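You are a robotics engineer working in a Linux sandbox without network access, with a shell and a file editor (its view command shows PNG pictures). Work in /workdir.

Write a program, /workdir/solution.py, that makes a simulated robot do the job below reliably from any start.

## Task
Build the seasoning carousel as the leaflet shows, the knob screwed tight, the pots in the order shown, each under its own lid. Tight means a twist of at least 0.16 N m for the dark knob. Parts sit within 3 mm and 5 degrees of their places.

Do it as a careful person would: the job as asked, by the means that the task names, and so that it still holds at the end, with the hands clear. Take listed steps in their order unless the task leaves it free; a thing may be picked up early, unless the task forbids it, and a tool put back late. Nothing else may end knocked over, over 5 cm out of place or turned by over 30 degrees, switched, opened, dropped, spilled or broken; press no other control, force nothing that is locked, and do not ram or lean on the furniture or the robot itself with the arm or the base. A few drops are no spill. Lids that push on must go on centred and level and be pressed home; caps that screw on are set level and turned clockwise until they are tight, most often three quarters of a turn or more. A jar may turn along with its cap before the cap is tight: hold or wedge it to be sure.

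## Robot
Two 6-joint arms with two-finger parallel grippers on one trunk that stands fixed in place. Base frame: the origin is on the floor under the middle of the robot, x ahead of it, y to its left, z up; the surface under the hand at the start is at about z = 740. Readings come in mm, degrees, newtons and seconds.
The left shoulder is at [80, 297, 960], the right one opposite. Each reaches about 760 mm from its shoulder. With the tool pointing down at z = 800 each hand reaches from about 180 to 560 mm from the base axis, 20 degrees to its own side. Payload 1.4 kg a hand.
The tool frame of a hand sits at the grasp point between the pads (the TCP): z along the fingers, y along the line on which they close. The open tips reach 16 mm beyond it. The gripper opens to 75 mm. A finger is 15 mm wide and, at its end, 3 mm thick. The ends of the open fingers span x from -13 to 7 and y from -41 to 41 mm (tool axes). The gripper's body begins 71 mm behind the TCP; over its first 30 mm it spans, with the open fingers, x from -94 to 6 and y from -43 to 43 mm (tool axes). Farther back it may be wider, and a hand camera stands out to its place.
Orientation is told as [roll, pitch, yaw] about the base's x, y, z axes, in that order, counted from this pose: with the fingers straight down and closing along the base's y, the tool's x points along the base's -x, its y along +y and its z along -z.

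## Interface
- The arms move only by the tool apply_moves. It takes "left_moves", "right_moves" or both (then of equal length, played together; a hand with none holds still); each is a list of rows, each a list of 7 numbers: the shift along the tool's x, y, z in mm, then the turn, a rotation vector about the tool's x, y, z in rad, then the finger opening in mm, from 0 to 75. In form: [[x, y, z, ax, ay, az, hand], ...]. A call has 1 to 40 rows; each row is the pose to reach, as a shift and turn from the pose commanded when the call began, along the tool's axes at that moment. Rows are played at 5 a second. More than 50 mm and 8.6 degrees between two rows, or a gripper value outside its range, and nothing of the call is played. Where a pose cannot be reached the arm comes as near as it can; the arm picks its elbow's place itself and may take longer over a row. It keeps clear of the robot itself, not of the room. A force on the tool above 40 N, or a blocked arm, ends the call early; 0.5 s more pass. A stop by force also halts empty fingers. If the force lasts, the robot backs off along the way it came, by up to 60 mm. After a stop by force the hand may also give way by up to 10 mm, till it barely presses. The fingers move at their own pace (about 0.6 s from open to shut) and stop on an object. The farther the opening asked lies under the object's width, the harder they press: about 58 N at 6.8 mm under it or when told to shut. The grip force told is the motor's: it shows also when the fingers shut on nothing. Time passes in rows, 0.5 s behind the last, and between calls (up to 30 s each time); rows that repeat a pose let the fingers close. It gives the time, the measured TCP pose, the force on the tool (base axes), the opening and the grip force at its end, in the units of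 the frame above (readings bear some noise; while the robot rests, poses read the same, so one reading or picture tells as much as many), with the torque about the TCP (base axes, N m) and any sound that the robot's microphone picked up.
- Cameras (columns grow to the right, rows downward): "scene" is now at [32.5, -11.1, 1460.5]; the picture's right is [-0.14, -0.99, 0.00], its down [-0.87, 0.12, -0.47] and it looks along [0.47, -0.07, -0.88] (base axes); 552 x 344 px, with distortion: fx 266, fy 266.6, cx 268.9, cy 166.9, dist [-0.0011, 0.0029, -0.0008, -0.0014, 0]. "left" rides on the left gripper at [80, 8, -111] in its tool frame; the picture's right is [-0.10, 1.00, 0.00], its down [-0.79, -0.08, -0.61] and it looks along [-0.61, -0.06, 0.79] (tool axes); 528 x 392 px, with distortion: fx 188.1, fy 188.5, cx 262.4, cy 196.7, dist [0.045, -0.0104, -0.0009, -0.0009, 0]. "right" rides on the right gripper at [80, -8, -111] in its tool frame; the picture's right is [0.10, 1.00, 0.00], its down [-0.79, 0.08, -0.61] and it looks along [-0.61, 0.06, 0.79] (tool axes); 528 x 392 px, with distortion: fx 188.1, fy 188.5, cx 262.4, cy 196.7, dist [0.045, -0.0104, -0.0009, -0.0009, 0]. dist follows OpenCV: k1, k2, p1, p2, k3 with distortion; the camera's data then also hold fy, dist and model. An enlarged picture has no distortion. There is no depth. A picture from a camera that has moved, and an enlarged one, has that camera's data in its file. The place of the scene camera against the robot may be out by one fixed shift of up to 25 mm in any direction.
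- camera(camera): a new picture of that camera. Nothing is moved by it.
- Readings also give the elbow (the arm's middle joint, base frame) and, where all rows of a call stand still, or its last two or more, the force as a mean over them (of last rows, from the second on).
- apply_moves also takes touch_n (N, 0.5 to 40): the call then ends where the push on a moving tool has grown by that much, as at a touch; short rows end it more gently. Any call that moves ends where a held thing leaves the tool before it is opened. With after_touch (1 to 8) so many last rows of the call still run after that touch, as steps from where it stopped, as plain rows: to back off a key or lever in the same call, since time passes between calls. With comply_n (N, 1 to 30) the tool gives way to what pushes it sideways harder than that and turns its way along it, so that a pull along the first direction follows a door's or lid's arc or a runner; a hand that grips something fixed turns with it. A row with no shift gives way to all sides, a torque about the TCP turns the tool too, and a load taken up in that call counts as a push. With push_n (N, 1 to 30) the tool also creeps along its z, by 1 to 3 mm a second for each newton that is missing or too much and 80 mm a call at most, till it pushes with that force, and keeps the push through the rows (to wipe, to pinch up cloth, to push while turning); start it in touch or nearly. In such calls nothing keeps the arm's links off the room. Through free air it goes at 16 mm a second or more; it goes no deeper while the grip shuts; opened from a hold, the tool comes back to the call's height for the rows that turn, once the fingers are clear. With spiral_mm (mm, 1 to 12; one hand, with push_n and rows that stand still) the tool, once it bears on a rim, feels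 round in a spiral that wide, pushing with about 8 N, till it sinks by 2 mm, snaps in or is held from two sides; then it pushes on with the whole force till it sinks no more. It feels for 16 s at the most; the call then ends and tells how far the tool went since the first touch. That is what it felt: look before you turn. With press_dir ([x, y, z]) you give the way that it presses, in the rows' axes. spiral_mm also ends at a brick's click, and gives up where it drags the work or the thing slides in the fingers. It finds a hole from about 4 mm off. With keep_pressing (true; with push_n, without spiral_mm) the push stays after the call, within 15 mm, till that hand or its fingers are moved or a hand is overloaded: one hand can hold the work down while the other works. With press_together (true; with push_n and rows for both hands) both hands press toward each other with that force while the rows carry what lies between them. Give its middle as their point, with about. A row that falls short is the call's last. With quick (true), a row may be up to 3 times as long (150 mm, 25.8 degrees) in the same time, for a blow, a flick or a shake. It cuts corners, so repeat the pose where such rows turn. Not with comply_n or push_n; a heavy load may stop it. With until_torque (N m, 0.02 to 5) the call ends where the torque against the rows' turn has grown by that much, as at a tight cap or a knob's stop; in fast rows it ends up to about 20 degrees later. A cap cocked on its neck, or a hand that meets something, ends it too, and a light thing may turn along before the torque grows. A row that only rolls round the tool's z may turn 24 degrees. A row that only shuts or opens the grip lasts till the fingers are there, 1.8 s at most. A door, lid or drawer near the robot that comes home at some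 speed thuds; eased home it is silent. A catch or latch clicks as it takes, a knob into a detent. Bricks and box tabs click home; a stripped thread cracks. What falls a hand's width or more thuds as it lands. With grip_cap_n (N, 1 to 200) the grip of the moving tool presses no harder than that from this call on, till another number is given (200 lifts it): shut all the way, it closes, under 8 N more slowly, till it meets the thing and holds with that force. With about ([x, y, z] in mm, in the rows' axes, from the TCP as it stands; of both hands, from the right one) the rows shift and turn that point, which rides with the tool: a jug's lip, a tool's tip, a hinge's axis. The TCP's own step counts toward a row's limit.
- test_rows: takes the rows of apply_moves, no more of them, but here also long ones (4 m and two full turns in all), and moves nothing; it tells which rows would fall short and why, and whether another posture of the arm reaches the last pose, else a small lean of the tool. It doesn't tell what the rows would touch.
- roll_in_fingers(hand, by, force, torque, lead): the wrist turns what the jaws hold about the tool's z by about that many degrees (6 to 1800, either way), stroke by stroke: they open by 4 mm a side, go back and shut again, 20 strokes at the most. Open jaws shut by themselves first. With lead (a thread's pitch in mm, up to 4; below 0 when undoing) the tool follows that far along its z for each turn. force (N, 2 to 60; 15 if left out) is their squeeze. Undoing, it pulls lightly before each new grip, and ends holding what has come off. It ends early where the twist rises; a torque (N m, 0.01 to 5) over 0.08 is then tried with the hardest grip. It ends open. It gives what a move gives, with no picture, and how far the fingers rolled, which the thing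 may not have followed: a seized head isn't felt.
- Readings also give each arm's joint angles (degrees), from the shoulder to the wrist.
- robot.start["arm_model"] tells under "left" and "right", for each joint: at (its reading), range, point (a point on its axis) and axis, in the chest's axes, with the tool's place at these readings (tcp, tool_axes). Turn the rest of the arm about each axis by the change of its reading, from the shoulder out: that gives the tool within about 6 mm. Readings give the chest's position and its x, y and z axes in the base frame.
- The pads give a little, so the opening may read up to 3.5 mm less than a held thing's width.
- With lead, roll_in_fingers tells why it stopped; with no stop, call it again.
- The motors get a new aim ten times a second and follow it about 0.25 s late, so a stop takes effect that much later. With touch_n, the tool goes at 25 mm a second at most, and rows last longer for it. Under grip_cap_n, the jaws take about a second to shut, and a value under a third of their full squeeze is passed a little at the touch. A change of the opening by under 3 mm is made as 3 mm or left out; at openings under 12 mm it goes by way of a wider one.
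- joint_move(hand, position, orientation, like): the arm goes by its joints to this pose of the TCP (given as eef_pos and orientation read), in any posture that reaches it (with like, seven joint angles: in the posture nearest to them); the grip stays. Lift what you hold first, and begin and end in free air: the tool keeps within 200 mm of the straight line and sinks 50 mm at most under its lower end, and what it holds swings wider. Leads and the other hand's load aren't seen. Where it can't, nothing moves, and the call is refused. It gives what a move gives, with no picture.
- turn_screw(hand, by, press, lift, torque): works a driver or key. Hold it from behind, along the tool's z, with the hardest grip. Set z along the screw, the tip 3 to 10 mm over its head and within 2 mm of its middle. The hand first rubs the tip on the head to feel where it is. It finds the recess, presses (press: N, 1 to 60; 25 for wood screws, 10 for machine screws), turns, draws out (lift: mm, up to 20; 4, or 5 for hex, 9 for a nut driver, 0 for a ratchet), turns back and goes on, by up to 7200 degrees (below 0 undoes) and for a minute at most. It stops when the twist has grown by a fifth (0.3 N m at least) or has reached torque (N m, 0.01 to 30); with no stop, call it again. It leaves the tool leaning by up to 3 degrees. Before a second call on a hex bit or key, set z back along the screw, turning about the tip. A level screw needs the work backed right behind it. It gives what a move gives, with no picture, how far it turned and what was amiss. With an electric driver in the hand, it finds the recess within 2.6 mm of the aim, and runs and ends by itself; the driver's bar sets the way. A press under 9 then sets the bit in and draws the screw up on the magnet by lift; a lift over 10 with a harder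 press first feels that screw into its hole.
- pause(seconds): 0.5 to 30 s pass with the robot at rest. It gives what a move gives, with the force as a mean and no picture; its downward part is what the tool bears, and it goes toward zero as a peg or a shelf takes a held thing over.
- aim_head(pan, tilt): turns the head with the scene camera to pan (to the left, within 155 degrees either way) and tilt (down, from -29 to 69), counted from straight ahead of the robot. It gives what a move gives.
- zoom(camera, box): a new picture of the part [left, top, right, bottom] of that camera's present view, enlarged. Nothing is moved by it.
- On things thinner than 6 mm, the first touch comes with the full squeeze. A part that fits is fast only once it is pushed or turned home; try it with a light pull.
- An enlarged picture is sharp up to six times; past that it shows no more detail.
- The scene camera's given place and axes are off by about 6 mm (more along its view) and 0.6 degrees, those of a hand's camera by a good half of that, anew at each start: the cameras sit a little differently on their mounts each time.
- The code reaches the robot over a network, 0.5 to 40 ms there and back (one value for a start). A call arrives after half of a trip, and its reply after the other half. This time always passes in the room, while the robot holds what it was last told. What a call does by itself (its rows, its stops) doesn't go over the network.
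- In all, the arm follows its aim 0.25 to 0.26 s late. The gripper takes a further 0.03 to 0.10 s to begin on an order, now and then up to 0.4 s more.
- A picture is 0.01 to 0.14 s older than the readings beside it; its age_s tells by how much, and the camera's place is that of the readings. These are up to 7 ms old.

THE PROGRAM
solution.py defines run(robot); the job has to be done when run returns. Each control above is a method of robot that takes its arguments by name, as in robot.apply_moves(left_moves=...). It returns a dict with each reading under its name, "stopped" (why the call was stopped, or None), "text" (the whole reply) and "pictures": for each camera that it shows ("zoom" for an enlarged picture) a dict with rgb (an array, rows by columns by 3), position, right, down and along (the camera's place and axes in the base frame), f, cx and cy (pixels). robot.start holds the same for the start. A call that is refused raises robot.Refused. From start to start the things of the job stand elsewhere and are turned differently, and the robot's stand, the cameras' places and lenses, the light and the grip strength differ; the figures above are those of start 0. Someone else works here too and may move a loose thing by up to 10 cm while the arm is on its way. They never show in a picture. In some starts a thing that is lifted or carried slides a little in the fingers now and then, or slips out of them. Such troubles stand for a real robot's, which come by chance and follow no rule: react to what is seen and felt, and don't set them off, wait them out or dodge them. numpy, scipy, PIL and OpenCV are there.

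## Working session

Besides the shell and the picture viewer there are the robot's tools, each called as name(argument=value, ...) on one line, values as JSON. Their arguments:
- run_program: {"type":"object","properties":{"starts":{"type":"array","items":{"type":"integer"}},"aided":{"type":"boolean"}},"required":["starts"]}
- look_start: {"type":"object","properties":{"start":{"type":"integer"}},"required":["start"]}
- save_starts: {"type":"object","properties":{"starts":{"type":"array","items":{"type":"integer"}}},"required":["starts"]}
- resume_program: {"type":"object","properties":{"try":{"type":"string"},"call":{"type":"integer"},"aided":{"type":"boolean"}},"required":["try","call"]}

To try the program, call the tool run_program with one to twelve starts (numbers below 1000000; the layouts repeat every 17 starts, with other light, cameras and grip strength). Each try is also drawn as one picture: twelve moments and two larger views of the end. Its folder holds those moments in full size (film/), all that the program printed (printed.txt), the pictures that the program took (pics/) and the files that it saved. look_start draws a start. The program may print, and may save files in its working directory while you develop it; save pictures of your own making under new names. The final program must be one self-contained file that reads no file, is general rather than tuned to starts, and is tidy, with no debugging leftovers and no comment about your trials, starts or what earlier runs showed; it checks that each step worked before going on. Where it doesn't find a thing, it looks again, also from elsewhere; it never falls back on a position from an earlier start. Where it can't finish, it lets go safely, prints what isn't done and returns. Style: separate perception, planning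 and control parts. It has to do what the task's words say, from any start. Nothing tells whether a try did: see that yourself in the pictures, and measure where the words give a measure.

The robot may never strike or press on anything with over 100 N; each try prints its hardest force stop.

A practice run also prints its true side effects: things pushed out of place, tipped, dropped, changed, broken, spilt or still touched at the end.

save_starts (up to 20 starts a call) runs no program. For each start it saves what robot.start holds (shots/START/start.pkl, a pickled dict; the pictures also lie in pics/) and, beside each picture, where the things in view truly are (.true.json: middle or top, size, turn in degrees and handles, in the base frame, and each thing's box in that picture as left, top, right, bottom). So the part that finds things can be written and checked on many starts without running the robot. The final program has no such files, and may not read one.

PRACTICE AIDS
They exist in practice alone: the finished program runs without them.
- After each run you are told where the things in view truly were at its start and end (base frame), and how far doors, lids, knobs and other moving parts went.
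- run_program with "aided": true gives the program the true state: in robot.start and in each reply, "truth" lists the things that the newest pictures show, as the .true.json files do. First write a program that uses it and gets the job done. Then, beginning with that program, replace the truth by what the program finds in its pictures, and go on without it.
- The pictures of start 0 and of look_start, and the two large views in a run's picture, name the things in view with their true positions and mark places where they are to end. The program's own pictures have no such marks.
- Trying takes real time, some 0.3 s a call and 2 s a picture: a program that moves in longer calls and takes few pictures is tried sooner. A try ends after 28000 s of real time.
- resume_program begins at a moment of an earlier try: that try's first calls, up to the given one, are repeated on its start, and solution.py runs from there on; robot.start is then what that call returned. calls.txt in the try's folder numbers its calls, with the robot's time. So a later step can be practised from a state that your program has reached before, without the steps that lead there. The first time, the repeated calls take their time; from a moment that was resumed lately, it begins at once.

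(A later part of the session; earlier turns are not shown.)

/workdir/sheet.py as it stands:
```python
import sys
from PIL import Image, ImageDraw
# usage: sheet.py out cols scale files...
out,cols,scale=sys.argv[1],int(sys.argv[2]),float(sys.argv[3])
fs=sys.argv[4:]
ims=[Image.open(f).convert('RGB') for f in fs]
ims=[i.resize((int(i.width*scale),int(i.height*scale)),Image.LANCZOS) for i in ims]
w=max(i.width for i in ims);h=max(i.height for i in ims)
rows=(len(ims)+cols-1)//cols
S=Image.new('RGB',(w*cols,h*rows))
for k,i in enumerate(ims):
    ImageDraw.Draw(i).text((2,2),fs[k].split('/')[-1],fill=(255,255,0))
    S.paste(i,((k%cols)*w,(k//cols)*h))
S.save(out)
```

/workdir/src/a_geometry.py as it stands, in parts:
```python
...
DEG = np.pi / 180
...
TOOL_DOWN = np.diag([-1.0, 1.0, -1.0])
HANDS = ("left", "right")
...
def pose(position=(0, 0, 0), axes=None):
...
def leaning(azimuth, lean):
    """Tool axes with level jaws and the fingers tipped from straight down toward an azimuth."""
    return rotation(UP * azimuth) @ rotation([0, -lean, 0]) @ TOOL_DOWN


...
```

run_program(starts=[3])

```text
start 3: the program ran to its end; ended at 4 s after 8 calls; force stops 0; side effects: none; picture: runs/010_start3/film.png
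truly, at the start (base frame, mm): brass bush middle [634.0, 84.0, 766.0], turned 19.0 degrees; ball cage middle [685.0, -40.0, 752.0], turned 3.0 degrees; steel ball middle [403.0, 343.0, 750.0], turned -145.0 degrees; steel ball middle [605.0, 200.0, 750.0], turned -113.0 degrees; steel ball middle [357.0, 223.0, 750.0], turned 147.0 degrees; steel ball middle [702.0, 95.0, 750.0], turned 48.0 degrees; steel ball middle [305.0, 297.0, 750.0], turned -1.0 degrees; steel ball middle [421.0, 52.0, 750.0], turned -52.0 degrees; steel ball middle [550.0, 124.0, 750.0], turned -58.0 degrees; steel ball middle [473.0, 50.0, 750.0], turned 60.0 degrees; gold platter middle [685.0, -250.0, 756.0], turned -90.0 degrees; red pot middle [606.0, -408.0, 761.0], turned 88.0 degrees; red lid middle [334.0, -81.0, 754.0], turned -50.0 degrees; green pot middle [538.0, -452.0, 761.0], turned -79.0 degrees; green lid middle [363.0, -302.0, 754.0], turned 14.0 degrees; blue lid middle [362.0, -515.0, 754.0], turned 72.0 degrees
truly, at the end (base frame, mm): brass bush middle [634.0, 84.0, 766.0], turned 19.0 degrees; ball cage middle [685.0, -40.0, 752.0], turned 3.0 degrees; steel ball middle [403.0, 343.0, 750.0], turned -145.0 degrees; steel ball middle [605.0, 200.0, 750.0], turned -113.0 degrees; steel ball middle [357.0, 223.0, 750.0], turned 147.0 degrees; steel ball middle [305.0, 297.0, 750.0], turned -1.0 degrees; steel ball middle [421.0, 52.0, 750.0], turned -52.0 degrees; steel ball middle [550.0, 124.0, 750.0], turned -58.0 degrees; steel ball middle [473.0, 50.0, 750.0], turned 60.0 degrees; gold platter middle [685.0, -250.0, 756.0], turned -90.0 degrees; red pot middle [606.0, -408.0, 761.0], turned 88.0 degrees; red lid middle [334.0, -81.0, 754.0], turned -50.0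 degrees; green pot middle [538.0, -452.0, 761.0], turned -79.0 degrees; green lid middle [363.0, -302.0, 754.0], turned 14.0 degrees; blue pot middle [742.0, -451.0, 761.0], turned 55.0 degrees; blue lid middle [362.0, -515.0, 754.0], turned 72.0 degrees
[100, 100, 200, 200] (347, 552, 3) 760.3 688.0 231.6 218.7
[100, 100, 150, 300] (347, 552, 3) 380.3 495.3 115.7 218.7
[0, 100, 552, 200] (347, 552, 3) 219.8 267.6 179.7 218.7
[-20, 100, 118, 186] -20 is not a number from 0 to 552
```

```bash
cd /workdir; cat > dev/e6.py <<'E'
import pickle
def angles_of(T):
    m=T[:3,:3]@TOOL_DOWN
    return np.degrees([np.arctan2(m[2,1],m[2,2]),-np.arcsin(m[2,0]),np.arctan2(m[1,0],m[0,0])]).tolist()
def run(robot):
    log=[]
    def call(n,**k):
        r=getattr(robot,n)(**k);log.append((n,k,r));return r
    def jm(h,T): return call('joint_move',hand=h,position=T[:3,3].tolist(),orientation=angles_of(T))
    park={h:pose([100,526*s,1000],leaning(80*DEG*s,0)) for h,s in(('left',1),('right',-1))}
    for h in HANDS: jm(h,park[h])
    call('aim_head',pan=0,tilt=55)
    p=call('camera',camera='scene')['pictures']['scene']
    f=p['f'];w,hh=552*f/1000,347*f/1000
    for row,(y,half) in enumerate(((.31,1.08),(-.03,.95),(-.37,.54))):
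        lo,hi=max(0,p['cx']-half*f),min(552,p['cx']+half*f)
        n=int(np.ceil((hi-lo)/w))
        for x in np.linspace(lo,hi-w,n):
            t=max(0,p['cy']+y*f-hh/2)
            call('zoom',camera='scene',box=[float(x),float(t),float(x+w),float(t+hh)])
    for h,s in(('left',1),('right',-1)):
        for k,(P,az,lean) in enumerate((([400,150,930],-24,10),([430,400,900],-15,25),([520,0,900],-8,30))):
            jm(h,pose([P[0],P[1]*s,P[2]],leaning(az*s*DEG,lean*DEG)))
            call('apply_moves',**{h+'_moves':[[0,0,0,0,0,0,75 if k!=1 else 25]]*4})
            call('camera',camera=h)
            if k<2: call('zoom',camera=h,box=[176,140,352,270])
        jm(h,park[h])
    pickle.dump((robot.start,log),open('log.pkl','wb'))
E
cat src/a_geometry.py dev/e6.py > solution.py
```

```text
(no output)
```

run_program(starts=[17,18,19,20,21,22,23,24,25], aided=true)

```text
start 17: the program ran to its end; ended at 27 s after 38 calls; force stops 0; side effects: none; picture: runs/011_start17/film.png
truly, at the start (base frame, mm): brass bush middle [649.0, 313.0, 766.0], turned 97.0 degrees; ball cage middle [687.0, 116.0, 752.0], turned -175.0 degrees; steel ball middle [270.0, 158.0, 750.0], turned -161.0 degrees; steel ball middle [683.0, 376.0, 750.0], turned -155.0 degrees; steel ball middle [584.0, 346.0, 750.0], turned 148.0 degrees; steel ball middle [468.0, 199.0, 750.0], turned 146.0 degrees; steel ball middle [268.0, 98.0, 750.0], turned 15.0 degrees; steel ball middle [355.0, 279.0, 750.0], turned -37.0 degrees; steel ball middle [706.0, 235.0, 750.0], turned -61.0 degrees; steel ball middle [369.0, 353.0, 750.0], turned 160.0 degrees; gold platter middle [690.0, -117.0, 756.0], turned -91.0 degrees; red pot middle [680.0, -305.0, 761.0], turned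 14.0 degrees; red lid middle [328.0, 87.0, 754.0], turned -171.0 degrees; green pot middle [346.0, -323.0, 761.0], turned 180.0 degrees; green lid middle [296.0, -18.0, 754.0], turned -50.0 degrees; blue pot middle [414.0, -396.0, 761.0], turned 59.0 degrees
truly, at the end (base frame, mm): brass bush middle [649.0, 313.0, 766.0], turned 97.0 degrees; ball cage middle [687.0, 116.0, 752.0], turned -175.0 degrees; steel ball middle [270.0, 158.0, 750.0], turned -161.0 degrees; steel ball middle [683.0, 376.0, 750.0], turned -155.0 degrees; steel ball middle [584.0, 346.0, 750.0], turned 148.0 degrees; steel ball middle [468.0, 199.0, 750.0], turned 146.0 degrees; steel ball middle [268.0, 98.0, 750.0], turned 15.0 degrees; steel ball middle [355.0, 279.0, 750.0], turned -37.0 degrees; steel ball middle [706.0, 235.0, 750.0], turned -61.0 degrees; steel ball middle [369.0, 353.0, 750.0], turned 160.0 degrees; gold platter middle [690.0, -117.0, 756.0], turned -91.0 degrees; red pot middle [680.0, -305.0, 761.0], turned 14.0 degrees; red lid middle [328.0, 87.0, 754.0], turned -171.0 degrees; green pot middle [346.0, -323.0, 761.0], turned 180.0 degrees; green lid middle [296.0, -18.0, 754.0], turned -50.0 degrees; blue pot middle [414.0, -396.0, 761.0], turned 59.0 degrees

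start 18: the program ran to its end; ended at 29 s after 38 calls; force stops 0; side effects: none; picture: runs/011_start18/film.png
truly, at the start (base frame, mm): brass bush middle [489.0, 136.0, 766.0], turned 113.0 degrees; ball cage middle [674.0, 194.0, 752.0], turned -92.0 degrees; steel ball middle [373.0, 156.0, 750.0], turned -81.0 degrees; steel ball middle [343.0, 293.0, 750.0], turned -86.0 degrees; steel ball middle [424.0, 152.0, 750.0], turned -87.0 degrees; steel ball middle [341.0, 96.0, 750.0], turned -18.0 degrees; steel ball middle [750.0, 347.0, 750.0], turned 50.0 degrees; steel ball middle [419.0, 112.0, 750.0], turned 52.0 degrees; steel ball middle [374.0, 35.0, 750.0], turned 83.0 degrees; steel ball middle [488.0, 469.0, 750.0], turned 171.0 degrees; gold platter middle [685.0, -150.0, 756.0], turned -90.0 degrees; red pot middle [311.0, -58.0, 761.0], turned -131.0 degrees; red lid middle [697.0, 29.0, 754.0], turned -44.0 degrees; green pot middle [421.0, -132.0, 761.0], turned -13.0 degrees; green lid middle [518.0, -315.0, 754.0], turned 170.0 degrees; blue pot middle [450.0, -266.0, 761.0], turned -4.0 degrees
truly, at the end (base frame, mm): brass bush middle [489.0, 136.0, 766.0], turned 113.0 degrees; ball cage middle [674.0, 194.0, 752.0], turned -92.0 degrees; steel ball middle [373.0, 156.0, 750.0], turned -81.0 degrees; steel ball middle [343.0, 293.0, 750.0], turned -86.0 degrees; steel ball middle [424.0, 152.0, 750.0], turned -87.0 degrees; steel ball middle [341.0, 96.0, 750.0], turned -18.0 degrees; steel ball middle [750.0, 347.0, 750.0], turned 50.0 degrees; steel ball middle [419.0, 112.0, 750.0], turned 52.0 degrees; steel ball middle [374.0, 35.0, 750.0], turned 83.0 degrees; steel ball middle [488.0, 469.0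, 750.0], turned 171.0 degrees; gold platter middle [685.0, -150.0, 756.0], turned -90.0 degrees; red pot middle [311.0, -58.0, 761.0], turned -131.0 degrees; red lid middle [697.0, 29.0, 754.0], turned -44.0 degrees; green pot middle [421.0, -132.0, 761.0], turned -13.0 degrees; green lid middle [518.0, -315.0, 754.0], turned 170.0 degrees; blue pot middle [450.0, -266.0, 761.0], turned -4.0 degrees

start 19: the program ran to its end; ended at 28 s after 38 calls; force stops 0; side effects: none; picture: runs/011_start19/film.png
truly, at the start (base frame, mm): brass bush middle [392.0, 20.0, 766.0], turned 109.0 degrees; ball cage middle [687.0, 155.0, 752.0], turned 18.0 degrees; steel ball middle [352.0, 83.0, 750.0], turned -128.0 degrees; steel ball middle [358.0, 231.0, 750.0], turned -20.0 degrees; steel ball middle [457.0, 107.0, 750.0], turned 94.0 degrees; steel ball middle [548.0, 117.0, 750.0], turned 70.0 degrees; steel ball middle [401.0, 229.0, 750.0], turned 18.0 degrees; steel ball middle [449.0, 415.0, 750.0], turned 44.0 degrees; steel ball middle [481.0, 348.0, 750.0], turned 88.0 degrees; gold platter middle [740.0, -167.0, 756.0], turned -89.0 degrees; red pot middle [600.0, -344.0, 761.0], turned -26.0 degrees; red lid middle [425.0, -205.0, 754.0], turned 74.0 degrees; green pot middle [698.0, -484.0, 761.0], turned 169.0 degrees; green lid middle [546.0, -542.0, 754.0], turned -152.0 degrees; blue pot middle [340.0, -307.0, 761.0], turned 3.0 degrees; blue lid middle [492.0, -333.0, 754.0], turned -65.0 degrees
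truly, at the end (base frame, mm): brass bush middle [392.0, 20.0, 766.0], turned 109.0 degrees; ball cage middle [687.0, 155.0, 752.0], turned 18.0 degrees; steel ball middle [352.0, 83.0, 750.0], turned -128.0 degrees; steel ball middle [358.0, 231.0, 750.0], turned -20.0 degrees; steel ball middle [457.0, 107.0, 750.0], turned 94.0 degrees; steel ball middle [548.0, 117.0, 750.0], turned 70.0 degrees; steel ball middle [401.0, 229.0, 750.0], turned 18.0 degrees; steel ball middle [449.0, 415.0, 750.0], turned 44.0 degrees; steel ball middle [481.0, 348.0, 750.0], turned 88.0 degrees; steel ball middle [614.0, 295.0, 750.0], turned -29.0 degrees; gold platter middle [740.0, -167.0, 756.0], turned -89.0 degrees; red pot middle [600.0, -344.0, 761.0], turned -26.0 degrees; red lid middle [425.0, -205.0, 754.0], turned 74.0 degrees; green pot middle [698.0, -484.0, 761.0], turned 169.0 degrees; green lid middle [546.0, -542.0, 754.0], turned -152.0 degrees; blue pot middle [340.0, -307.0, 761.0], turned 3.0 degrees

start 20: the program ran to its end; ended at 29 s after 38 calls; force stops 0; side effects: none; picture: runs/011_start20/film.png
truly, at the start (base frame, mm): brass bush middle [634.0, 84.0, 766.0], turned 19.0 degrees; ball cage middle [685.0, -40.0, 752.0], turned 3.0 degrees; steel ball middle [403.0, 343.0, 750.0], turned -145.0 degrees; steel ball middle [605.0, 200.0, 750.0], turned -113.0 degrees; steel ball middle [357.0, 223.0, 750.0], turned 147.0 degrees; steel ball middle [702.0, 95.0, 750.0], turned 48.0 degrees; steel ball middle [305.0, 297.0, 750.0], turned -1.0 degrees; steel ball middle [421.0, 52.0, 750.0], turned -52.0 degrees; steel ball middle [550.0, 124.0, 750.0], turned -58.0 degrees; steel ball middle [473.0, 50.0, 750.0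], turned 60.0 degrees; gold platter middle [685.0, -250.0, 756.0], turned -90.0 degrees; red pot middle [606.0, -408.0, 761.0], turned 88.0 degrees; red lid middle [334.0, -81.0, 754.0], turned -50.0 degrees; green pot middle [538.0, -452.0, 761.0], turned -79.0 degrees; green lid middle [363.0, -302.0, 754.0], turned 14.0 degrees; blue pot middle [742.0, -451.0, 761.0], turned 55.0 degrees
truly, at the end (base frame, mm): brass bush middle [634.0, 84.0, 766.0], turned 19.0 degrees; ball cage middle [685.0, -40.0, 752.0], turned 3.0 degrees; steel ball middle [403.0, 343.0, 750.0], turned -145.0 degrees; steel ball middle [605.0, 200.0, 750.0], turned -113.0 degrees; steel ball middle [357.0, 223.0, 750.0], turned 147.0 degrees; steel ball middle [702.0, 95.0, 750.0], turned 48.0 degrees; steel ball middle [305.0, 297.0, 750.0], turned -1.0 degrees; steel ball middle [421.0, 52.0, 750.0], turned -52.0 degrees; steel ball middle [550.0, 124.0, 750.0], turned -58.0 degrees; steel ball middle [473.0, 50.0, 750.0], turned 60.0 degrees; gold platter middle [685.0, -250.0, 756.0], turned -90.0 degrees; red pot middle [606.0, -408.0, 761.0], turned 88.0 degrees; red lid middle [334.0, -81.0, 754.0], turned -50.0 degrees; green pot middle [538.0, -452.0, 761.0], turned -79.0 degrees; green lid middle [363.0, -302.0, 754.0], turned 14.0 degrees; blue pot middle [742.0, -451.0, 761.0], turned 55.0 degrees

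start 21: the program ran to its end; ended at 28 s after 38 calls; force stops 0; side effects: none; picture: runs/011_start21/film.png
truly, at the start (base frame, mm): brass bush middle [447.0, 481.0, 766.0], turned -116.0 degrees; ball cage middle [641.0, 279.0, 752.0], turned -122.0 degrees; steel ball middle [261.0, 205.0, 750.0], turned 121.0 degrees; steel ball middle [393.0, 276.0, 750.0], turned 5.0 degrees; steel ball middle [333.0, 395.0, 750.0], turned -112.0 degrees; steel ball middle [393.0, 203.0, 750.0], turned 105.0 degrees; steel ball middle [543.0, 503.0, 750.0], turned -125.0 degrees; steel ball middle [345.0, 115.0, 750.0], turned -136.0 degrees; steel ball middle [500.0, 208.0, 750.0], turned -110.0 degrees; gold platter middle [690.0, -98.0, 756.0], turned -90.0 degrees; red pot middle [510.0, -319.0, 761.0], turned -143.0 degrees; red lid middle [235.0, -178.0, 754.0], turned 23.0 degrees; green pot middle [650.0, -252.0, 761.0], turned -162.0 degrees; green lid middle [459.0, -118.0, 754.0], turned 39.0 degrees; blue pot middle [374.0, -435.0, 761.0], turned -107.0 degrees; blue lid middle [355.0, -14.0, 754.0], turned 42.0 degrees
truly, at the end (base frame, mm): brass bush middle [447.0, 481.0, 766.0], turned -116.0 degrees; ball cage middle [641.0, 279.0, 752.0], turned -122.0 degrees; steel ball middle [261.0, 205.0, 750.0], turned 121.0 degrees; steel ball middle [574.0, 414.0, 750.0], turned -59.0 degrees; steel ball middle [393.0, 276.0, 750.0], turned 5.0 degrees; steel ball middle [333.0, 395.0, 750.0], turned -112.0 degrees; steel ball middle [393.0, 203.0, 750.0], turned 105.0 degrees; steel ball middle [543.0, 503.0, 750.0], turned -125.0 degrees; steel ball middle [345.0, 115.0, 750.0], turned -136.0 degrees; steel ball middle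 [500.0, 208.0, 750.0], turned -110.0 degrees; gold platter middle [690.0, -98.0, 756.0], turned -90.0 degrees; red pot middle [510.0, -319.0, 761.0], turned -143.0 degrees; red lid middle [235.0, -178.0, 754.0], turned 23.0 degrees; green pot middle [650.0, -252.0, 761.0], turned -162.0 degrees; green lid middle [459.0, -118.0, 754.0], turned 39.0 degrees; blue pot middle [374.0, -435.0, 761.0], turned -107.0 degrees

start 22: the program ran to its end; ended at 27 s after 38 calls; force stops 0; side effects: none; picture: runs/011_start22/film.png
truly, at the start (base frame, mm): brass bush middle [301.0, -21.0, 766.0], turned -10.0 degrees; ball cage middle [673.0, 118.0, 752.0], turned -81.0 degrees; steel ball middle [521.0, 466.0, 750.0], turned -1.0 degrees; steel ball middle [269.0, 285.0, 750.0], turned 5.0 degrees; steel ball middle [546.0, 190.0, 750.0], turned -111.0 degrees; steel ball middle [416.0, 115.0, 750.0], turned 130.0 degrees; steel ball middle [481.0, 424.0, 750.0], turned 26.0 degrees; steel ball middle [669.0, 319.0, 750.0], turned 156.0 degrees; steel ball middle [353.0, -22.0, 750.0], turned 107.0 degrees; steel ball middle [282.0, 97.0, 750.0], turned 78.0 degrees; gold platter middle [685.0, -150.0, 756.0], turned -90.0 degrees; red pot middle [578.0, -344.0, 761.0], turned -123.0 degrees; red lid middle [455.0, -212.0, 754.0], turned -168.0 degrees; green pot middle [490.0, 154.0, 761.0], turned -101.0 degrees; green lid middle [724.0, -305.0, 754.0], turned 10.0 degrees; blue pot middle [531.0, -172.0, 761.0], turned -122.0 degrees
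truly, at the end (base frame, mm): brass bush middle [301.0, -21.0, 766.0], turned -10.0 degrees; ball cage middle [673.0, 118.0, 752.0], turned -81.0 degrees; steel ball middle [521.0, 466.0, 750.0], turned -1.0 degrees; steel ball middle [269.0, 285.0, 750.0], turned 5.0 degrees; steel ball middle [546.0, 190.0, 750.0], turned -111.0 degrees; steel ball middle [416.0, 115.0, 750.0], turned 130.0 degrees; steel ball middle [481.0, 424.0, 750.0], turned 26.0 degrees; steel ball middle [669.0, 319.0, 750.0], turned 156.0 degrees; steel ball middle [353.0, -22.0, 750.0], turned 107.0 degrees; steel ball middle [282.0, 97.0, 750.0], turned 78.0 degrees; gold platter middle [685.0, -150.0, 756.0], turned -90.0 degrees; red pot middle [578.0, -344.0, 761.0], turned -123.0 degrees; red lid middle [455.0, -212.0, 754.0], turned -168.0 degrees; green pot middle [490.0, 154.0, 761.0], turned -101.0 degrees; green lid middle [724.0, -305.0, 754.0], turned 10.0 degrees; blue pot middle [531.0, -172.0, 761.0], turned -122.0 degrees

start 23: the program ran to its end; ended at 27 s after 38 calls; force stops 0; side effects: none; picture: runs/011_start23/film.png
truly, at the start (base frame, mm): brass bush middle [346.0, -181.0, 766.0], turned 19.0 degrees; ball cage middle [674.0, -15.0, 752.0], turned -96.0 degrees; steel ball middle [733.0, 113.0, 750.0], turned 116.0 degrees; steel ball middle [450.0, -79.0, 750.0], turned 95.0 degrees; steel ball middle [559.0, 111.0, 750.0], turned -56.0 degrees; steel ball middle [313.0, 34.0, 750.0], turned 12.0 degrees; steel ball middle [561.0, 36.0, 750.0], turned 28.0 degrees; steel ball middle [519.0, 215.0, 750.0], turned 62.0 degrees; steel ball middle [570.0, 159.0, 750.0], turned 9.0 degrees; steel ball middle [534.0, -49.0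, 750.0], turned -152.0 degrees; gold platter middle [687.0, -335.0, 756.0], turned -90.0 degrees; red pot middle [244.0, -589.0, 761.0], turned -101.0 degrees; red lid middle [484.0, -660.0, 754.0], turned 2.0 degrees; green pot middle [307.0, -105.0, 761.0], turned 6.0 degrees; green lid middle [352.0, -279.0, 754.0], turned 37.0 degrees; blue pot middle [273.0, -469.0, 761.0], turned -163.0 degrees
truly, at the end (base frame, mm): brass bush middle [346.0, -181.0, 766.0], turned 19.0 degrees; ball cage middle [674.0, -15.0, 752.0], turned -96.0 degrees; steel ball middle [733.0, 113.0, 750.0], turned 116.0 degrees; steel ball middle [450.0, -79.0, 750.0], turned 95.0 degrees; steel ball middle [559.0, 111.0, 750.0], turned -56.0 degrees; steel ball middle [313.0, 34.0, 750.0], turned 12.0 degrees; steel ball middle [561.0, 36.0, 750.0], turned 28.0 degrees; steel ball middle [519.0, 215.0, 750.0], turned 62.0 degrees; steel ball middle [570.0, 159.0, 750.0], turned 9.0 degrees; steel ball middle [534.0, -49.0, 750.0], turned -152.0 degrees; gold platter middle [687.0, -335.0, 756.0], turned -90.0 degrees; red pot middle [244.0, -589.0, 761.0], turned -101.0 degrees; red lid middle [484.0, -660.0, 754.0], turned 2.0 degrees; green pot middle [307.0, -105.0, 761.0], turned 6.0 degrees; green lid middle [352.0, -279.0, 754.0], turned 37.0 degrees; blue pot middle [273.0, -469.0, 761.0], turned -163.0 degrees

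start 24: the program ran to its end; ended at 27 s after 38 calls; force stops 0; side effects: none; picture: runs/011_start24/film.png
truly, at the start (base frame, mm): brass bush middle [272.0, -105.0, 766.0], turned 92.0 degrees; ball cage middle [699.0, 86.0, 752.0], turned 174.0 degrees; steel ball middle [610.0, 205.0, 750.0], turned -132.0 degrees; steel ball middle [481.0, 216.0, 750.0], turned -163.0 degrees; steel ball middle [646.0, -255.0, 750.0], turned -178.0 degrees; steel ball middle [305.0, 173.0, 750.0], turned 164.0 degrees; steel ball middle [303.0, 32.0, 750.0], turned 149.0 degrees; steel ball middle [403.0, -65.0, 750.0], turned 153.0 degrees; steel ball middle [353.0, 235.0, 750.0], turned 60.0 degrees; steel ball middle [332.0, 81.0, 750.0], turned -8.0 degrees; gold platter middle [639.0, -432.0, 756.0], turned 172.0 degrees; red pot middle [550.0, -615.0, 761.0], turned 52.0 degrees; red lid middle [638.0, -58.0, 754.0], turned -36.0 degrees; green pot middle [319.0, -169.0, 761.0], turned 36.0 degrees; green lid middle [733.0, -142.0, 754.0], turned -71.0 degrees; blue pot middle [382.0, -338.0, 761.0], turned -54.0 degrees
truly, at the end (base frame, mm): brass bush middle [272.0, -105.0, 766.0], turned 92.0 degrees; ball cage middle [699.0, 86.0, 752.0], turned 174.0 degrees; steel ball middle [610.0, 205.0, 750.0], turned -132.0 degrees; steel ball middle [481.0, 216.0, 750.0], turned -163.0 degrees; steel ball middle [646.0, -255.0, 750.0], turned -178.0 degrees; steel ball middle [305.0, 173.0, 750.0], turned 164.0 degrees; steel ball middle [303.0, 32.0, 750.0], turned 149.0 degrees; steel ball middle [403.0, -65.0, 750.0], turned 153.0 degrees; steel ball middle [353.0, 235.0, 750.0], turned 60.0 degrees; steel ball middle [332.0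, 81.0, 750.0], turned -8.0 degrees; gold platter middle [639.0, -432.0, 756.0], turned 172.0 degrees; red pot middle [550.0, -615.0, 761.0], turned 52.0 degrees; red lid middle [638.0, -58.0, 754.0], turned -36.0 degrees; green pot middle [319.0, -169.0, 761.0], turned 36.0 degrees; green lid middle [733.0, -142.0, 754.0], turned -71.0 degrees; blue pot middle [382.0, -338.0, 761.0], turned -54.0 degrees

start 25: the program ran to its end; ended at 27 s after 38 calls; force stops 0; side effects: none; picture: runs/011_start25/film.png
truly, at the start (base frame, mm): brass bush middle [714.0, 249.0, 766.0], turned 15.0 degrees; ball cage middle [694.0, 115.0, 752.0], turned -78.0 degrees; steel ball middle [266.0, 287.0, 750.0], turned 165.0 degrees; steel ball middle [558.0, 172.0, 750.0], turned 61.0 degrees; steel ball middle [354.0, 54.0, 750.0], turned -172.0 degrees; steel ball middle [359.0, -126.0, 750.0], turned 163.0 degrees; steel ball middle [538.0, 342.0, 750.0], turned -125.0 degrees; steel ball middle [612.0, 295.0, 750.0], turned 159.0 degrees; steel ball middle [442.0, 286.0, 756.0], turned 104.0 degrees; steel ball middle [542.0, 289.0, 750.0], turned 46.0 degrees; gold platter middle [685.0, -150.0, 756.0], turned -90.0 degrees; red pot middle [529.0, -237.0, 761.0], turned -89.0 degrees; red lid middle [494.0, -312.0, 754.0], turned 96.0 degrees; green pot middle [463.0, -147.0, 761.0], turned 162.0 degrees; green lid middle [488.0, -440.0, 754.0], turned -160.0 degrees; blue pot middle [213.0, -127.0, 761.0], turned -65.0 degrees
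truly, at the end (base frame, mm): brass bush middle [714.0, 249.0, 766.0], turned 15.0 degrees; ball cage middle [694.0, 115.0, 752.0], turned -78.0 degrees; steel ball middle [266.0, 287.0, 750.0], turned 165.0 degrees; steel ball middle [558.0, 172.0, 750.0], turned 61.0 degrees; steel ball middle [354.0, 54.0, 750.0], turned -172.0 degrees; steel ball middle [359.0, -126.0, 750.0], turned 163.0 degrees; steel ball middle [538.0, 342.0, 750.0], turned -125.0 degrees; steel ball middle [612.0, 295.0, 750.0], turned 159.0 degrees; steel ball middle [442.0, 286.0, 756.0], turned 104.0 degrees; steel ball middle [542.0, 289.0, 750.0], turned 46.0 degrees; gold platter middle [685.0, -150.0, 756.0], turned -90.0 degrees; red pot middle [529.0, -237.0, 761.0], turned -89.0 degrees; red lid middle [494.0, -312.0, 754.0], turned 96.0 degrees; green pot middle [463.0, -147.0, 761.0], turned 162.0 degrees; green lid middle [488.0, -440.0, 754.0], turned -160.0 degrees; blue pot middle [213.0, -127.0, 761.0], turned -65.0 degrees
```

run_program(starts=[26,27,28,29,30,31,32,33], aided=true)

```text
start 26: the program ran to its end; ended at 29 s after 38 calls; force stops 0; side effects: none; picture: runs/012_start26/film.png
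truly, at the start (base frame, mm): brass bush middle [286.0, 372.0, 766.0], turned 30.0 degrees; ball cage middle [647.0, 160.0, 752.0], turned -87.0 degrees; steel ball middle [543.0, 387.0, 750.0], turned -3.0 degrees; steel ball middle [534.0, 163.0, 750.0], turned 148.0 degrees; steel ball middle [641.0, 328.0, 750.0], turned 87.0 degrees; steel ball middle [356.0, -58.0, 750.0], turned 164.0 degrees; steel ball middle [555.0, 316.0, 750.0], turned 117.0 degrees; steel ball middle [327.0, 303.0, 750.0], turned -172.0 degrees; steel ball middle [442.0, 141.0, 750.0], turned 156.0 degrees; steel ball middle [361.0, 74.0, 750.0], turned 34.0 degrees; gold platter middle [685.0, -150.0, 756.0], turned -90.0 degrees; red pot middle [547.0, -358.0, 761.0], turned 176.0 degrees; red lid middle [299.0, -202.0, 754.0], turned 81.0 degrees; green pot middle [690.0, 27.0, 761.0], turned -63.0 degrees; green lid middle [583.0, -506.0, 754.0], turned -92.0 degrees; blue pot middle [262.0, -304.0, 761.0], turned -70.0 degrees
truly, at the end (base frame, mm): brass bush middle [286.0, 372.0, 766.0], turned 30.0 degrees; ball cage middle [647.0, 160.0, 752.0], turned -87.0 degrees; steel ball middle [543.0, 387.0, 750.0], turned -3.0 degrees; steel ball middle [534.0, 163.0, 750.0], turned 148.0 degrees; steel ball middle [641.0, 328.0, 750.0], turned 87.0 degrees; steel ball middle [356.0, -58.0, 750.0], turned 164.0 degrees; steel ball middle [555.0, 316.0, 750.0], turned 117.0 degrees; steel ball middle [327.0, 303.0, 750.0], turned -172.0 degrees; steel ball middle [442.0, 141.0, 750.0], turned 156.0 degrees; steel ball middle [361.0, 74.0, 750.0], turned 34.0 degrees; gold platter middle [685.0, -150.0, 756.0], turned -90.0 degrees; red pot middle [547.0, -358.0, 761.0],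 turned 176.0 degrees; red lid middle [299.0, -202.0, 754.0], turned 81.0 degrees; green pot middle [690.0, 27.0, 761.0], turned -63.0 degrees; green lid middle [583.0, -506.0, 754.0], turned -92.0 degrees; blue pot middle [262.0, -304.0, 761.0], turned -70.0 degrees

start 27: the program ran to its end; ended at 28 s after 38 calls; force stops 0; side effects: none; picture: runs/012_start27/film.png
truly, at the start (base frame, mm): brass bush middle [287.0, -85.0, 766.0], turned 151.0 degrees; ball cage middle [695.0, -52.0, 752.0], turned 169.0 degrees; steel ball middle [248.0, 90.0, 750.0], turned 36.0 degrees; steel ball middle [297.0, 176.0, 750.0], turned 101.0 degrees; steel ball middle [670.0, 131.0, 750.0], turned -8.0 degrees; steel ball middle [599.0, 211.0, 750.0], turned 158.0 degrees; steel ball middle [569.0, 38.0, 750.0], turned 135.0 degrees; steel ball middle [345.0, -132.0, 750.0], turned 161.0 degrees; steel ball middle [375.0, 226.0, 750.0], turned -57.0 degrees; steel ball middle [639.0, -185.0, 750.0], turned -152.0 degrees; gold platter middle [685.0, -350.0, 756.0], turned -90.0 degrees; red pot middle [676.0, -501.0, 761.0], turned -180.0 degrees; red lid middle [215.0, -380.0, 754.0], turned -119.0 degrees; green pot middle [415.0, -370.0, 761.0], turned 160.0 degrees; green lid middle [328.0, -207.0, 754.0], turned 158.0 degrees; blue pot middle [547.0, -604.0, 761.0], turned -88.0 degrees
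truly, at the end (base frame, mm): brass bush middle [287.0, -85.0, 766.0], turned 151.0 degrees; ball cage middle [695.0, -52.0, 752.0], turned 169.0 degrees; steel ball middle [248.0, 90.0, 750.0], turned 36.0 degrees; steel ball middle [297.0, 176.0, 750.0], turned 101.0 degrees; steel ball middle [670.0, 131.0, 750.0], turned -8.0 degrees; steel ball middle [599.0, 211.0, 750.0], turned 158.0 degrees; steel ball middle [569.0, 38.0, 750.0], turned 135.0 degrees; steel ball middle [345.0, -132.0, 750.0], turned 161.0 degrees; steel ball middle [375.0, 226.0, 750.0], turned -57.0 degrees; steel ball middle [639.0, -185.0, 750.0], turned -152.0 degrees; gold platter middle [685.0, -350.0, 756.0], turned -90.0 degrees; red pot middle [676.0, -501.0, 761.0], turned -180.0 degrees; red lid middle [215.0, -380.0, 754.0], turned -119.0 degrees; green pot middle [415.0, -370.0, 761.0], turned 160.0 degrees; green lid middle [328.0, -207.0, 754.0], turned 158.0 degrees; blue pot middle [547.0, -604.0, 761.0], turned -88.0 degrees

start 28: the program ran to its end; ended at 28 s after 38 calls; force stops 0; side effects: none; picture: runs/012_start28/film.png
truly, at the start (base frame, mm): brass bush middle [729.0, 12.0, 766.0], turned 60.0 degrees; ball cage middle [690.0, 148.0, 752.0], turned 100.0 degrees; steel ball middle [573.0, 115.0, 750.0], turned 82.0 degrees; steel ball middle [484.0, 148.0, 750.0], turned -96.0 degrees; steel ball middle [295.0, 254.0, 750.0], turned 92.0 degrees; steel ball middle [642.0, 290.0, 750.0], turned -72.0 degrees; steel ball middle [328.0, 57.0, 750.0], turned 105.0 degrees; steel ball middle [586.0, 441.0, 750.0], turned -150.0 degrees; steel ball middle [538.0, 444.0, 750.0], turned 62.0 degrees; steel ball middle [345.0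, 177.0, 750.0], turned -78.0 degrees; gold platter middle [685.0, -150.0, 756.0], turned -90.0 degrees; red pot middle [512.0, -348.0, 761.0], turned -149.0 degrees; red lid middle [420.0, -392.0, 754.0], turned -7.0 degrees; green pot middle [295.0, -65.0, 761.0], turned -59.0 degrees; green lid middle [516.0, -135.0, 754.0], turned 149.0 degrees; blue pot middle [685.0, -335.0, 761.0], turned 59.0 degrees
truly, at the end (base frame, mm): brass bush middle [729.0, 12.0, 766.0], turned 60.0 degrees; ball cage middle [690.0, 148.0, 752.0], turned 100.0 degrees; steel ball middle [573.0, 115.0, 750.0], turned 82.0 degrees; steel ball middle [484.0, 148.0, 750.0], turned -96.0 degrees; steel ball middle [295.0, 254.0, 750.0], turned 92.0 degrees; steel ball middle [642.0, 290.0, 750.0], turned -72.0 degrees; steel ball middle [328.0, 57.0, 750.0], turned 105.0 degrees; steel ball middle [586.0, 441.0, 750.0], turned -150.0 degrees; steel ball middle [538.0, 444.0, 750.0], turned 62.0 degrees; steel ball middle [345.0, 177.0, 750.0], turned -78.0 degrees; gold platter middle [685.0, -150.0, 756.0], turned -90.0 degrees; red pot middle [512.0, -348.0, 761.0], turned -149.0 degrees; red lid middle [420.0, -392.0, 754.0], turned -7.0 degrees; green pot middle [295.0, -65.0, 761.0], turned -59.0 degrees; green lid middle [516.0, -135.0, 754.0], turned 149.0 degrees; blue pot middle [685.0, -335.0, 761.0], turned 59.0 degrees

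start 29: the program ran to its end; ended at 28 s after 38 calls; force stops 0; side effects: none; picture: runs/012_start29/film.png
truly, at the start (base frame, mm): brass bush middle [478.0, 130.0, 766.0], turned -51.0 degrees; ball cage middle [700.0, 163.0, 752.0], turned -77.0 degrees; steel ball middle [461.0, 453.0, 750.0], turned -35.0 degrees; steel ball middle [542.0, 313.0, 750.0], turned -151.0 degrees; steel ball middle [547.0, 153.0, 750.0], turned 105.0 degrees; steel ball middle [419.0, -132.0, 750.0], turned -17.0 degrees; steel ball middle [632.0, 282.0, 750.0], turned 159.0 degrees; steel ball middle [553.0, 471.0, 750.0], turned -49.0 degrees; steel ball middle [373.0, 143.0, 750.0], turned 11.0 degrees; steel ball middle [584.0, 286.0, 750.0], turned -90.0 degrees; gold platter middle [688.0, -144.0, 756.0], turned -90.0 degrees; red pot middle [396.0, -287.0, 761.0], turned 170.0 degrees; red lid middle [689.0, -395.0, 754.0], turned 61.0 degrees; green pot middle [300.0, -33.0, 761.0], turned 64.0 degrees; green lid middle [254.0, -341.0, 754.0], turned 14.0 degrees; blue pot middle [293.0, -199.0, 761.0], turned -86.0 degrees
truly, at the end (base frame, mm): brass bush middle [478.0, 130.0, 766.0], turned -51.0 degrees; ball cage middle [700.0, 163.0, 752.0], turned -77.0 degrees; steel ball middle [461.0, 453.0, 750.0], turned -35.0 degrees; steel ball middle [542.0, 313.0, 750.0], turned -151.0 degrees; steel ball middle [547.0, 153.0, 750.0], turned 105.0 degrees; steel ball middle [419.0, -132.0, 750.0], turned -17.0 degrees; steel ball middle [632.0, 282.0, 750.0], turned 159.0 degrees; steel ball middle [553.0, 471.0, 750.0], turned -49.0 degrees; steel ball middle [373.0, 143.0, 750.0], turned 11.0 degrees; steel ball middle [584.0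, 286.0, 750.0], turned -90.0 degrees; gold platter middle [688.0, -144.0, 756.0], turned -90.0 degrees; red pot middle [396.0, -287.0, 761.0], turned 170.0 degrees; red lid middle [689.0, -395.0, 754.0], turned 61.0 degrees; green pot middle [300.0, -33.0, 761.0], turned 64.0 degrees; green lid middle [254.0, -341.0, 754.0], turned 14.0 degrees; blue pot middle [293.0, -199.0, 761.0], turned -86.0 degrees

start 30: the program ran to its end; ended at 30 s after 38 calls; force stops 0; side effects: none; picture: runs/012_start30/film.png
truly, at the start (base frame, mm): brass bush middle [580.0, 450.0, 766.0], turned 106.0 degrees; ball cage middle [668.0, 251.0, 752.0], turned -86.0 degrees; steel ball middle [629.0, 573.0, 750.0], turned 31.0 degrees; steel ball middle [532.0, 337.0, 750.0], turned 36.0 degrees; steel ball middle [339.0, 192.0, 750.0], turned 109.0 degrees; steel ball middle [611.0, 526.0, 750.0], turned -29.0 degrees; steel ball middle [300.0, 597.0, 750.0], turned -14.0 degrees; steel ball middle [420.0, 353.0, 750.0], turned -39.0 degrees; steel ball middle [495.0, 293.0, 750.0], turned -158.0 degrees; steel ball middle [359.0, 456.0, 750.0], turned 37.0 degrees; gold platter middle [668.0, -5.0, 756.0], turned 89.0 degrees; red pot middle [511.0, -293.0, 761.0], turned 140.0 degrees; red lid middle [364.0, 83.0, 754.0], turned -40.0 degrees; green pot middle [480.0, -171.0, 761.0], turned -105.0 degrees; green lid middle [564.0, -192.0, 754.0], turned -156.0 degrees; blue pot middle [399.0, -97.0, 761.0], turned 76.0 degrees
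truly, at the end (base frame, mm): brass bush middle [580.0, 450.0, 766.0], turned 106.0 degrees; ball cage middle [668.0, 251.0, 752.0], turned -86.0 degrees; steel ball middle [629.0, 573.0, 750.0], turned 31.0 degrees; steel ball middle [532.0, 337.0, 750.0], turned 36.0 degrees; steel ball middle [339.0, 192.0, 750.0], turned 109.0 degrees; steel ball middle [300.0, 597.0, 750.0], turned -14.0 degrees; steel ball middle [420.0, 353.0, 750.0], turned -39.0 degrees; steel ball middle [359.0, 456.0, 750.0], turned 37.0 degrees; gold platter middle [668.0, -5.0, 756.0], turned 89.0 degrees; red pot middle [511.0, -293.0, 761.0], turned 140.0 degrees; red lid middle [364.0, 83.0, 754.0], turned -40.0 degrees; green pot middle [480.0, -171.0, 761.0], turned -105.0 degrees; green lid middle [564.0, -192.0, 754.0], turned -156.0 degrees; blue pot middle [399.0, -97.0, 761.0], turned 76.0 degrees; blue lid middle [350.0, -2.0, 754.0], turned 160.0 degrees; yellow pot middle [652.0, -183.0, 761.0], turned -9.0 degrees

start 31: the program ran to its end; ended at 28 s after 38 calls; force stops 0; side effects: none; picture: runs/012_start31/film.png
truly, at the start (base frame, mm): brass bush middle [689.0, -75.0, 766.0], turned -156.0 degrees; ball cage middle [709.0, 55.0, 752.0], turned 172.0 degrees; steel ball middle [408.0, 42.0, 750.0], turned -104.0 degrees; steel ball middle [347.0, -41.0, 750.0], turned 172.0 degrees; steel ball middle [336.0, -152.0, 750.0], turned 45.0 degrees; steel ball middle [368.0, 170.0, 750.0], turned -51.0 degrees; steel ball middle [604.0, 239.0, 750.0], turned 151.0 degrees; steel ball middle [576.0, 38.0, 750.0], turned 131.0 degrees; steel ball middle [481.0, 371.0, 750.0], turned 37.0 degrees; steel ball middle [558.0, 117.0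, 750.0], turned 5.0 degrees; gold platter middle [685.0, -250.0, 756.0], turned -90.0 degrees; red pot middle [289.0, -224.0, 761.0], turned -83.0 degrees; red lid middle [512.0, -230.0, 754.0], turned -165.0 degrees; green pot middle [459.0, -429.0, 761.0], turned -31.0 degrees; green lid middle [385.0, -550.0, 754.0], turned -16.0 degrees; blue pot middle [260.0, -342.0, 761.0], turned -31.0 degrees
truly, at the end (base frame, mm): brass bush middle [689.0, -75.0, 766.0], turned -156.0 degrees; ball cage middle [709.0, 55.0, 752.0], turned 172.0 degrees; steel ball middle [408.0, 42.0, 750.0], turned -104.0 degrees; steel ball middle [347.0, -41.0, 750.0], turned 172.0 degrees; steel ball middle [336.0, -152.0, 750.0], turned 45.0 degrees; steel ball middle [368.0, 170.0, 750.0], turned -51.0 degrees; steel ball middle [604.0, 239.0, 750.0], turned 151.0 degrees; steel ball middle [576.0, 38.0, 750.0], turned 131.0 degrees; steel ball middle [481.0, 371.0, 750.0], turned 37.0 degrees; steel ball middle [558.0, 117.0, 750.0], turned 5.0 degrees; gold platter middle [685.0, -250.0, 756.0], turned -90.0 degrees; red pot middle [289.0, -224.0, 761.0], turned -83.0 degrees; red lid middle [512.0, -230.0, 754.0], turned -165.0 degrees; green pot middle [459.0, -429.0, 761.0], turned -31.0 degrees; green lid middle [385.0, -550.0, 754.0], turned -16.0 degrees; blue pot middle [260.0, -342.0, 761.0], turned -31.0 degrees

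start 32: the program ran to its end; ended at 28 s after 38 calls; force stops 0; side effects: none; picture: runs/012_start32/film.png
truly, at the start (base frame, mm): brass bush middle [459.0, -52.0, 766.0], turned 163.0 degrees; ball cage middle [700.0, 311.0, 752.0], turned 15.0 degrees; steel ball middle [330.0, 358.0, 750.0], turned -156.0 degrees; steel ball middle [499.0, 553.0, 750.0], turned 1.0 degrees; steel ball middle [325.0, 17.0, 750.0], turned -84.0 degrees; steel ball middle [378.0, 203.0, 750.0], turned 0.0 degrees; steel ball middle [271.0, 302.0, 750.0], turned 30.0 degrees; steel ball middle [620.0, 460.0, 750.0], turned -29.0 degrees; steel ball middle [364.0, 153.0, 750.0], turned 75.0 degrees; steel ball middle [390.0, -24.0, 750.0], turned 43.0 degrees; gold platter middle [685.0, -50.0, 756.0], turned -90.0 degrees; red pot middle [324.0, -374.0, 761.0], turned 4.0 degrees; red lid middle [640.0, 114.0, 754.0], turned 96.0 degrees; green pot middle [521.0, -54.0, 761.0], turned 101.0 degrees; green lid middle [486.0, -239.0, 754.0], turned -173.0 degrees; blue pot middle [323.0, -156.0, 761.0], turned -4.0 degrees
truly, at the end (base frame, mm): brass bush middle [459.0, -52.0, 766.0], turned 163.0 degrees; ball cage middle [700.0, 311.0, 752.0], turned 15.0 degrees; steel ball middle [330.0, 358.0, 750.0], turned -156.0 degrees; steel ball middle [499.0, 553.0, 750.0], turned 1.0 degrees; steel ball middle [325.0, 17.0, 750.0], turned -84.0 degrees; steel ball middle [378.0, 203.0, 750.0], turned 0.0 degrees; steel ball middle [271.0, 302.0, 750.0], turned 30.0 degrees; steel ball middle [620.0, 460.0, 750.0], turned -29.0 degrees; steel ball middle [364.0, 153.0, 750.0], turned 75.0 degrees; steel ball middle [390.0, -24.0, 750.0],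 turned 43.0 degrees; gold platter middle [685.0, -50.0, 756.0], turned -90.0 degrees; red pot middle [324.0, -374.0, 761.0], turned 4.0 degrees; red lid middle [640.0, 114.0, 754.0], turned 96.0 degrees; green pot middle [521.0, -54.0, 761.0], turned 101.0 degrees; green lid middle [486.0, -239.0, 754.0], turned -173.0 degrees; blue pot middle [323.0, -156.0, 761.0], turned -4.0 degrees

start 33: the program ran to its end; ended at 28 s after 38 calls; force stops 0; side effects: none; picture: runs/012_start33/film.png
truly, at the start (base frame, mm): brass bush middle [276.0, 605.0, 766.0], turned -66.0 degrees; ball cage middle [705.0, 424.0, 752.0], turned 96.0 degrees; steel ball middle [332.0, 281.0, 750.0], turned 57.0 degrees; steel ball middle [558.0, 407.0, 750.0], turned -16.0 degrees; steel ball middle [358.0, 339.0, 750.0], turned 70.0 degrees; steel ball middle [486.0, 347.0, 750.0], turned 14.0 degrees; steel ball middle [337.0, 131.0, 750.0], turned 154.0 degrees; steel ball middle [778.0, 243.0, 750.0], turned -45.0 degrees; steel ball middle [386.0, 158.0, 750.0], turned 179.0 degrees; gold platter middle [691.0, 67.0, 756.0], turned -91.0 degrees; red pot middle [322.0, -153.0, 761.0], turned -121.0 degrees; red lid middle [635.0, -97.0, 754.0], turned 32.0 degrees; green pot middle [389.0, 22.0, 761.0], turned -4.0 degrees; green lid middle [672.0, 231.0, 754.0], turned -165.0 degrees; blue pot middle [519.0, -188.0, 761.0], turned 94.0 degrees; blue lid middle [481.0, 44.0, 754.0], turned 1.0 degrees
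truly, at the end (base frame, mm): brass bush middle [276.0, 605.0, 766.0], turned -66.0 degrees; ball cage middle [705.0, 424.0, 752.0], turned 96.0 degrees; steel ball middle [332.0, 281.0, 750.0], turned 57.0 degrees; steel ball middle [558.0, 407.0, 750.0], turned -16.0 degrees; steel ball middle [651.0, 609.0, 750.0], turned -161.0 degrees; steel ball middle [358.0, 339.0, 750.0], turned 70.0 degrees; steel ball middle [486.0, 347.0, 750.0], turned 14.0 degrees; steel ball middle [337.0, 131.0, 750.0], turned 154.0 degrees; steel ball middle [778.0, 243.0, 750.0], turned -45.0 degrees; steel ball middle [386.0, 158.0, 750.0], turned 179.0 degrees; gold platter middle [691.0, 67.0, 756.0], turned -91.0 degrees; red pot middle [322.0, -153.0, 761.0], turned -121.0 degrees; red lid middle [635.0, -97.0, 754.0], turned 32.0 degrees; green pot middle [389.0, 22.0, 761.0], turned -4.0 degrees; green lid middle [672.0, 231.0, 754.0], turned -165.0 degrees; blue pot middle [519.0, -188.0, 761.0], turned 94.0 degrees
```

```bash
cd /workdir
python sheet.py pics/a.png 4 0.75 runs/01[12]_start*/pics/004_scene.png
```

```text
(no output)
```

View /workdir/pics/a.png

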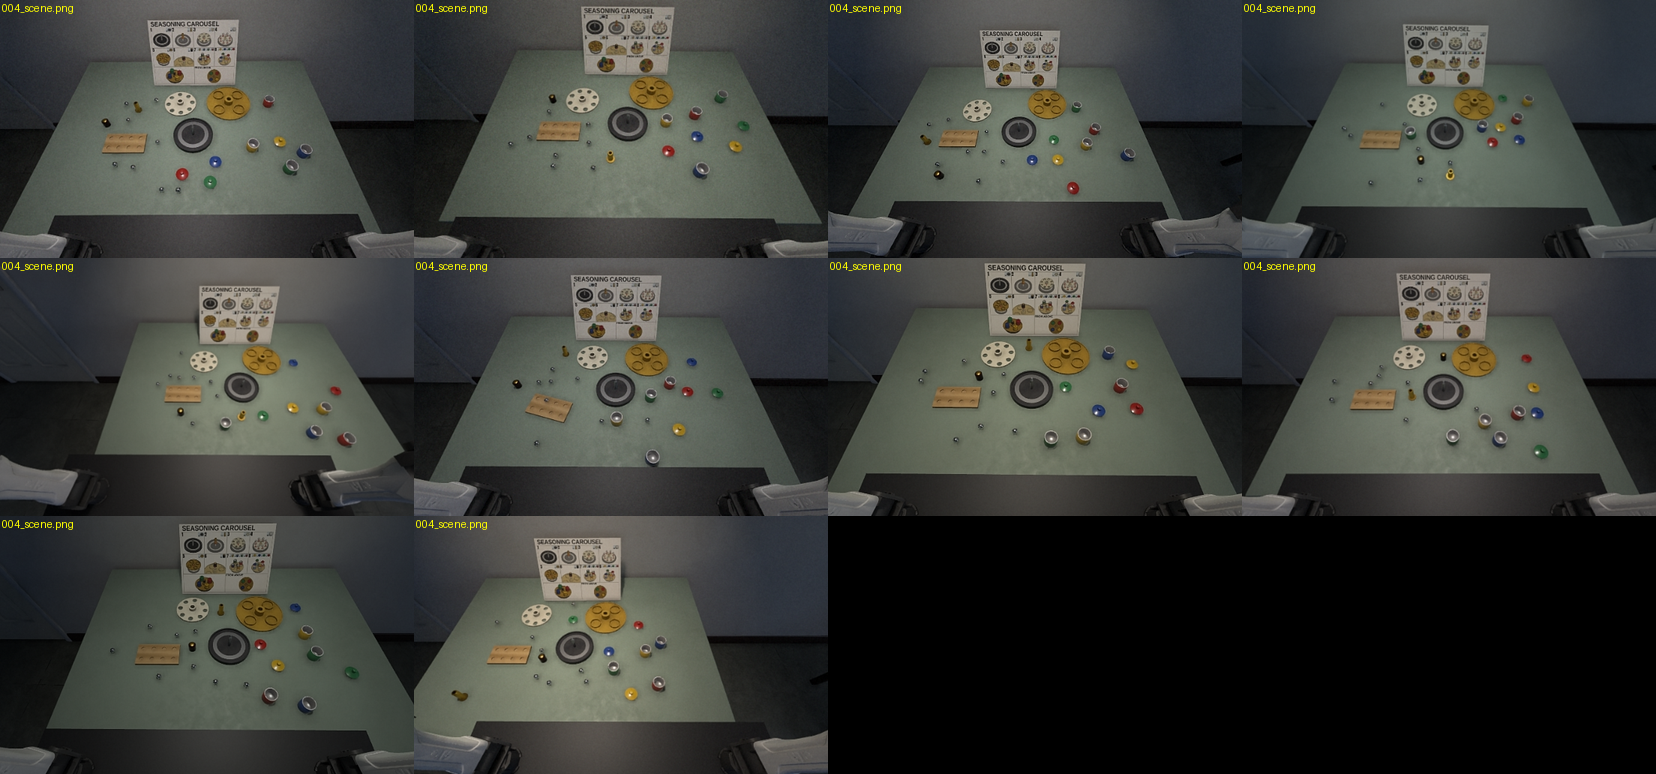

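```bash
cd /workdir; for d in runs/01[12]_start*; do echo $d $(ls $d | tr '\n' ' ') $(ls $d/pics | wc -l); done | head -20; du -sh runs; df -h . | tail -1
```

```text
runs/011_start17 calls.txt film film.png log.pkl pics printed.txt solution.py 48
runs/011_start18 calls.txt film film.png log.pkl pics printed.txt solution.py 48
runs/011_start19 calls.txt film film.png log.pkl pics printed.txt solution.py 48
runs/011_start20 calls.txt film film.png log.pkl pics printed.txt solution.py 48
runs/011_start21 calls.txt film film.png log.pkl pics printed.txt solution.py 48
runs/011_start22 calls.txt film film.png log.pkl pics printed.txt solution.py 48
runs/011_start23 calls.txt film film.png log.pkl pics printed.txt solution.py 48
runs/011_start24 calls.txt film film.png log.pkl pics printed.txt solution.py 48
runs/011_start25 calls.txt film film.png log.pkl pics printed.txt solution.py 48
runs/012_start26 calls.txt film film.png log.pkl pics printed.txt solution.py 48
runs/012_start27 calls.txt film film.png log.pkl pics printed.txt solution.py 48
runs/012_start28 calls.txt film film.png log.pkl pics printed.txt solution.py 48
runs/012_start29 calls.txt film film.png log.pkl pics printed.txt solution.py 48
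runs/012_start30 calls.txt film film.png log.pkl pics printed.txt solution.py 48
runs/012_start31 calls.txt film film.png log.pkl pics printed.txt solution.py 48
runs/012_start32 calls.txt film film.png log.pkl pics printed.txt solution.py 48
runs/012_start33 calls.txt film film.png log.pkl pics printed.txt solution.py 48
551M	runs
/dev/vda        252G  2.0G   80G   3% /
```

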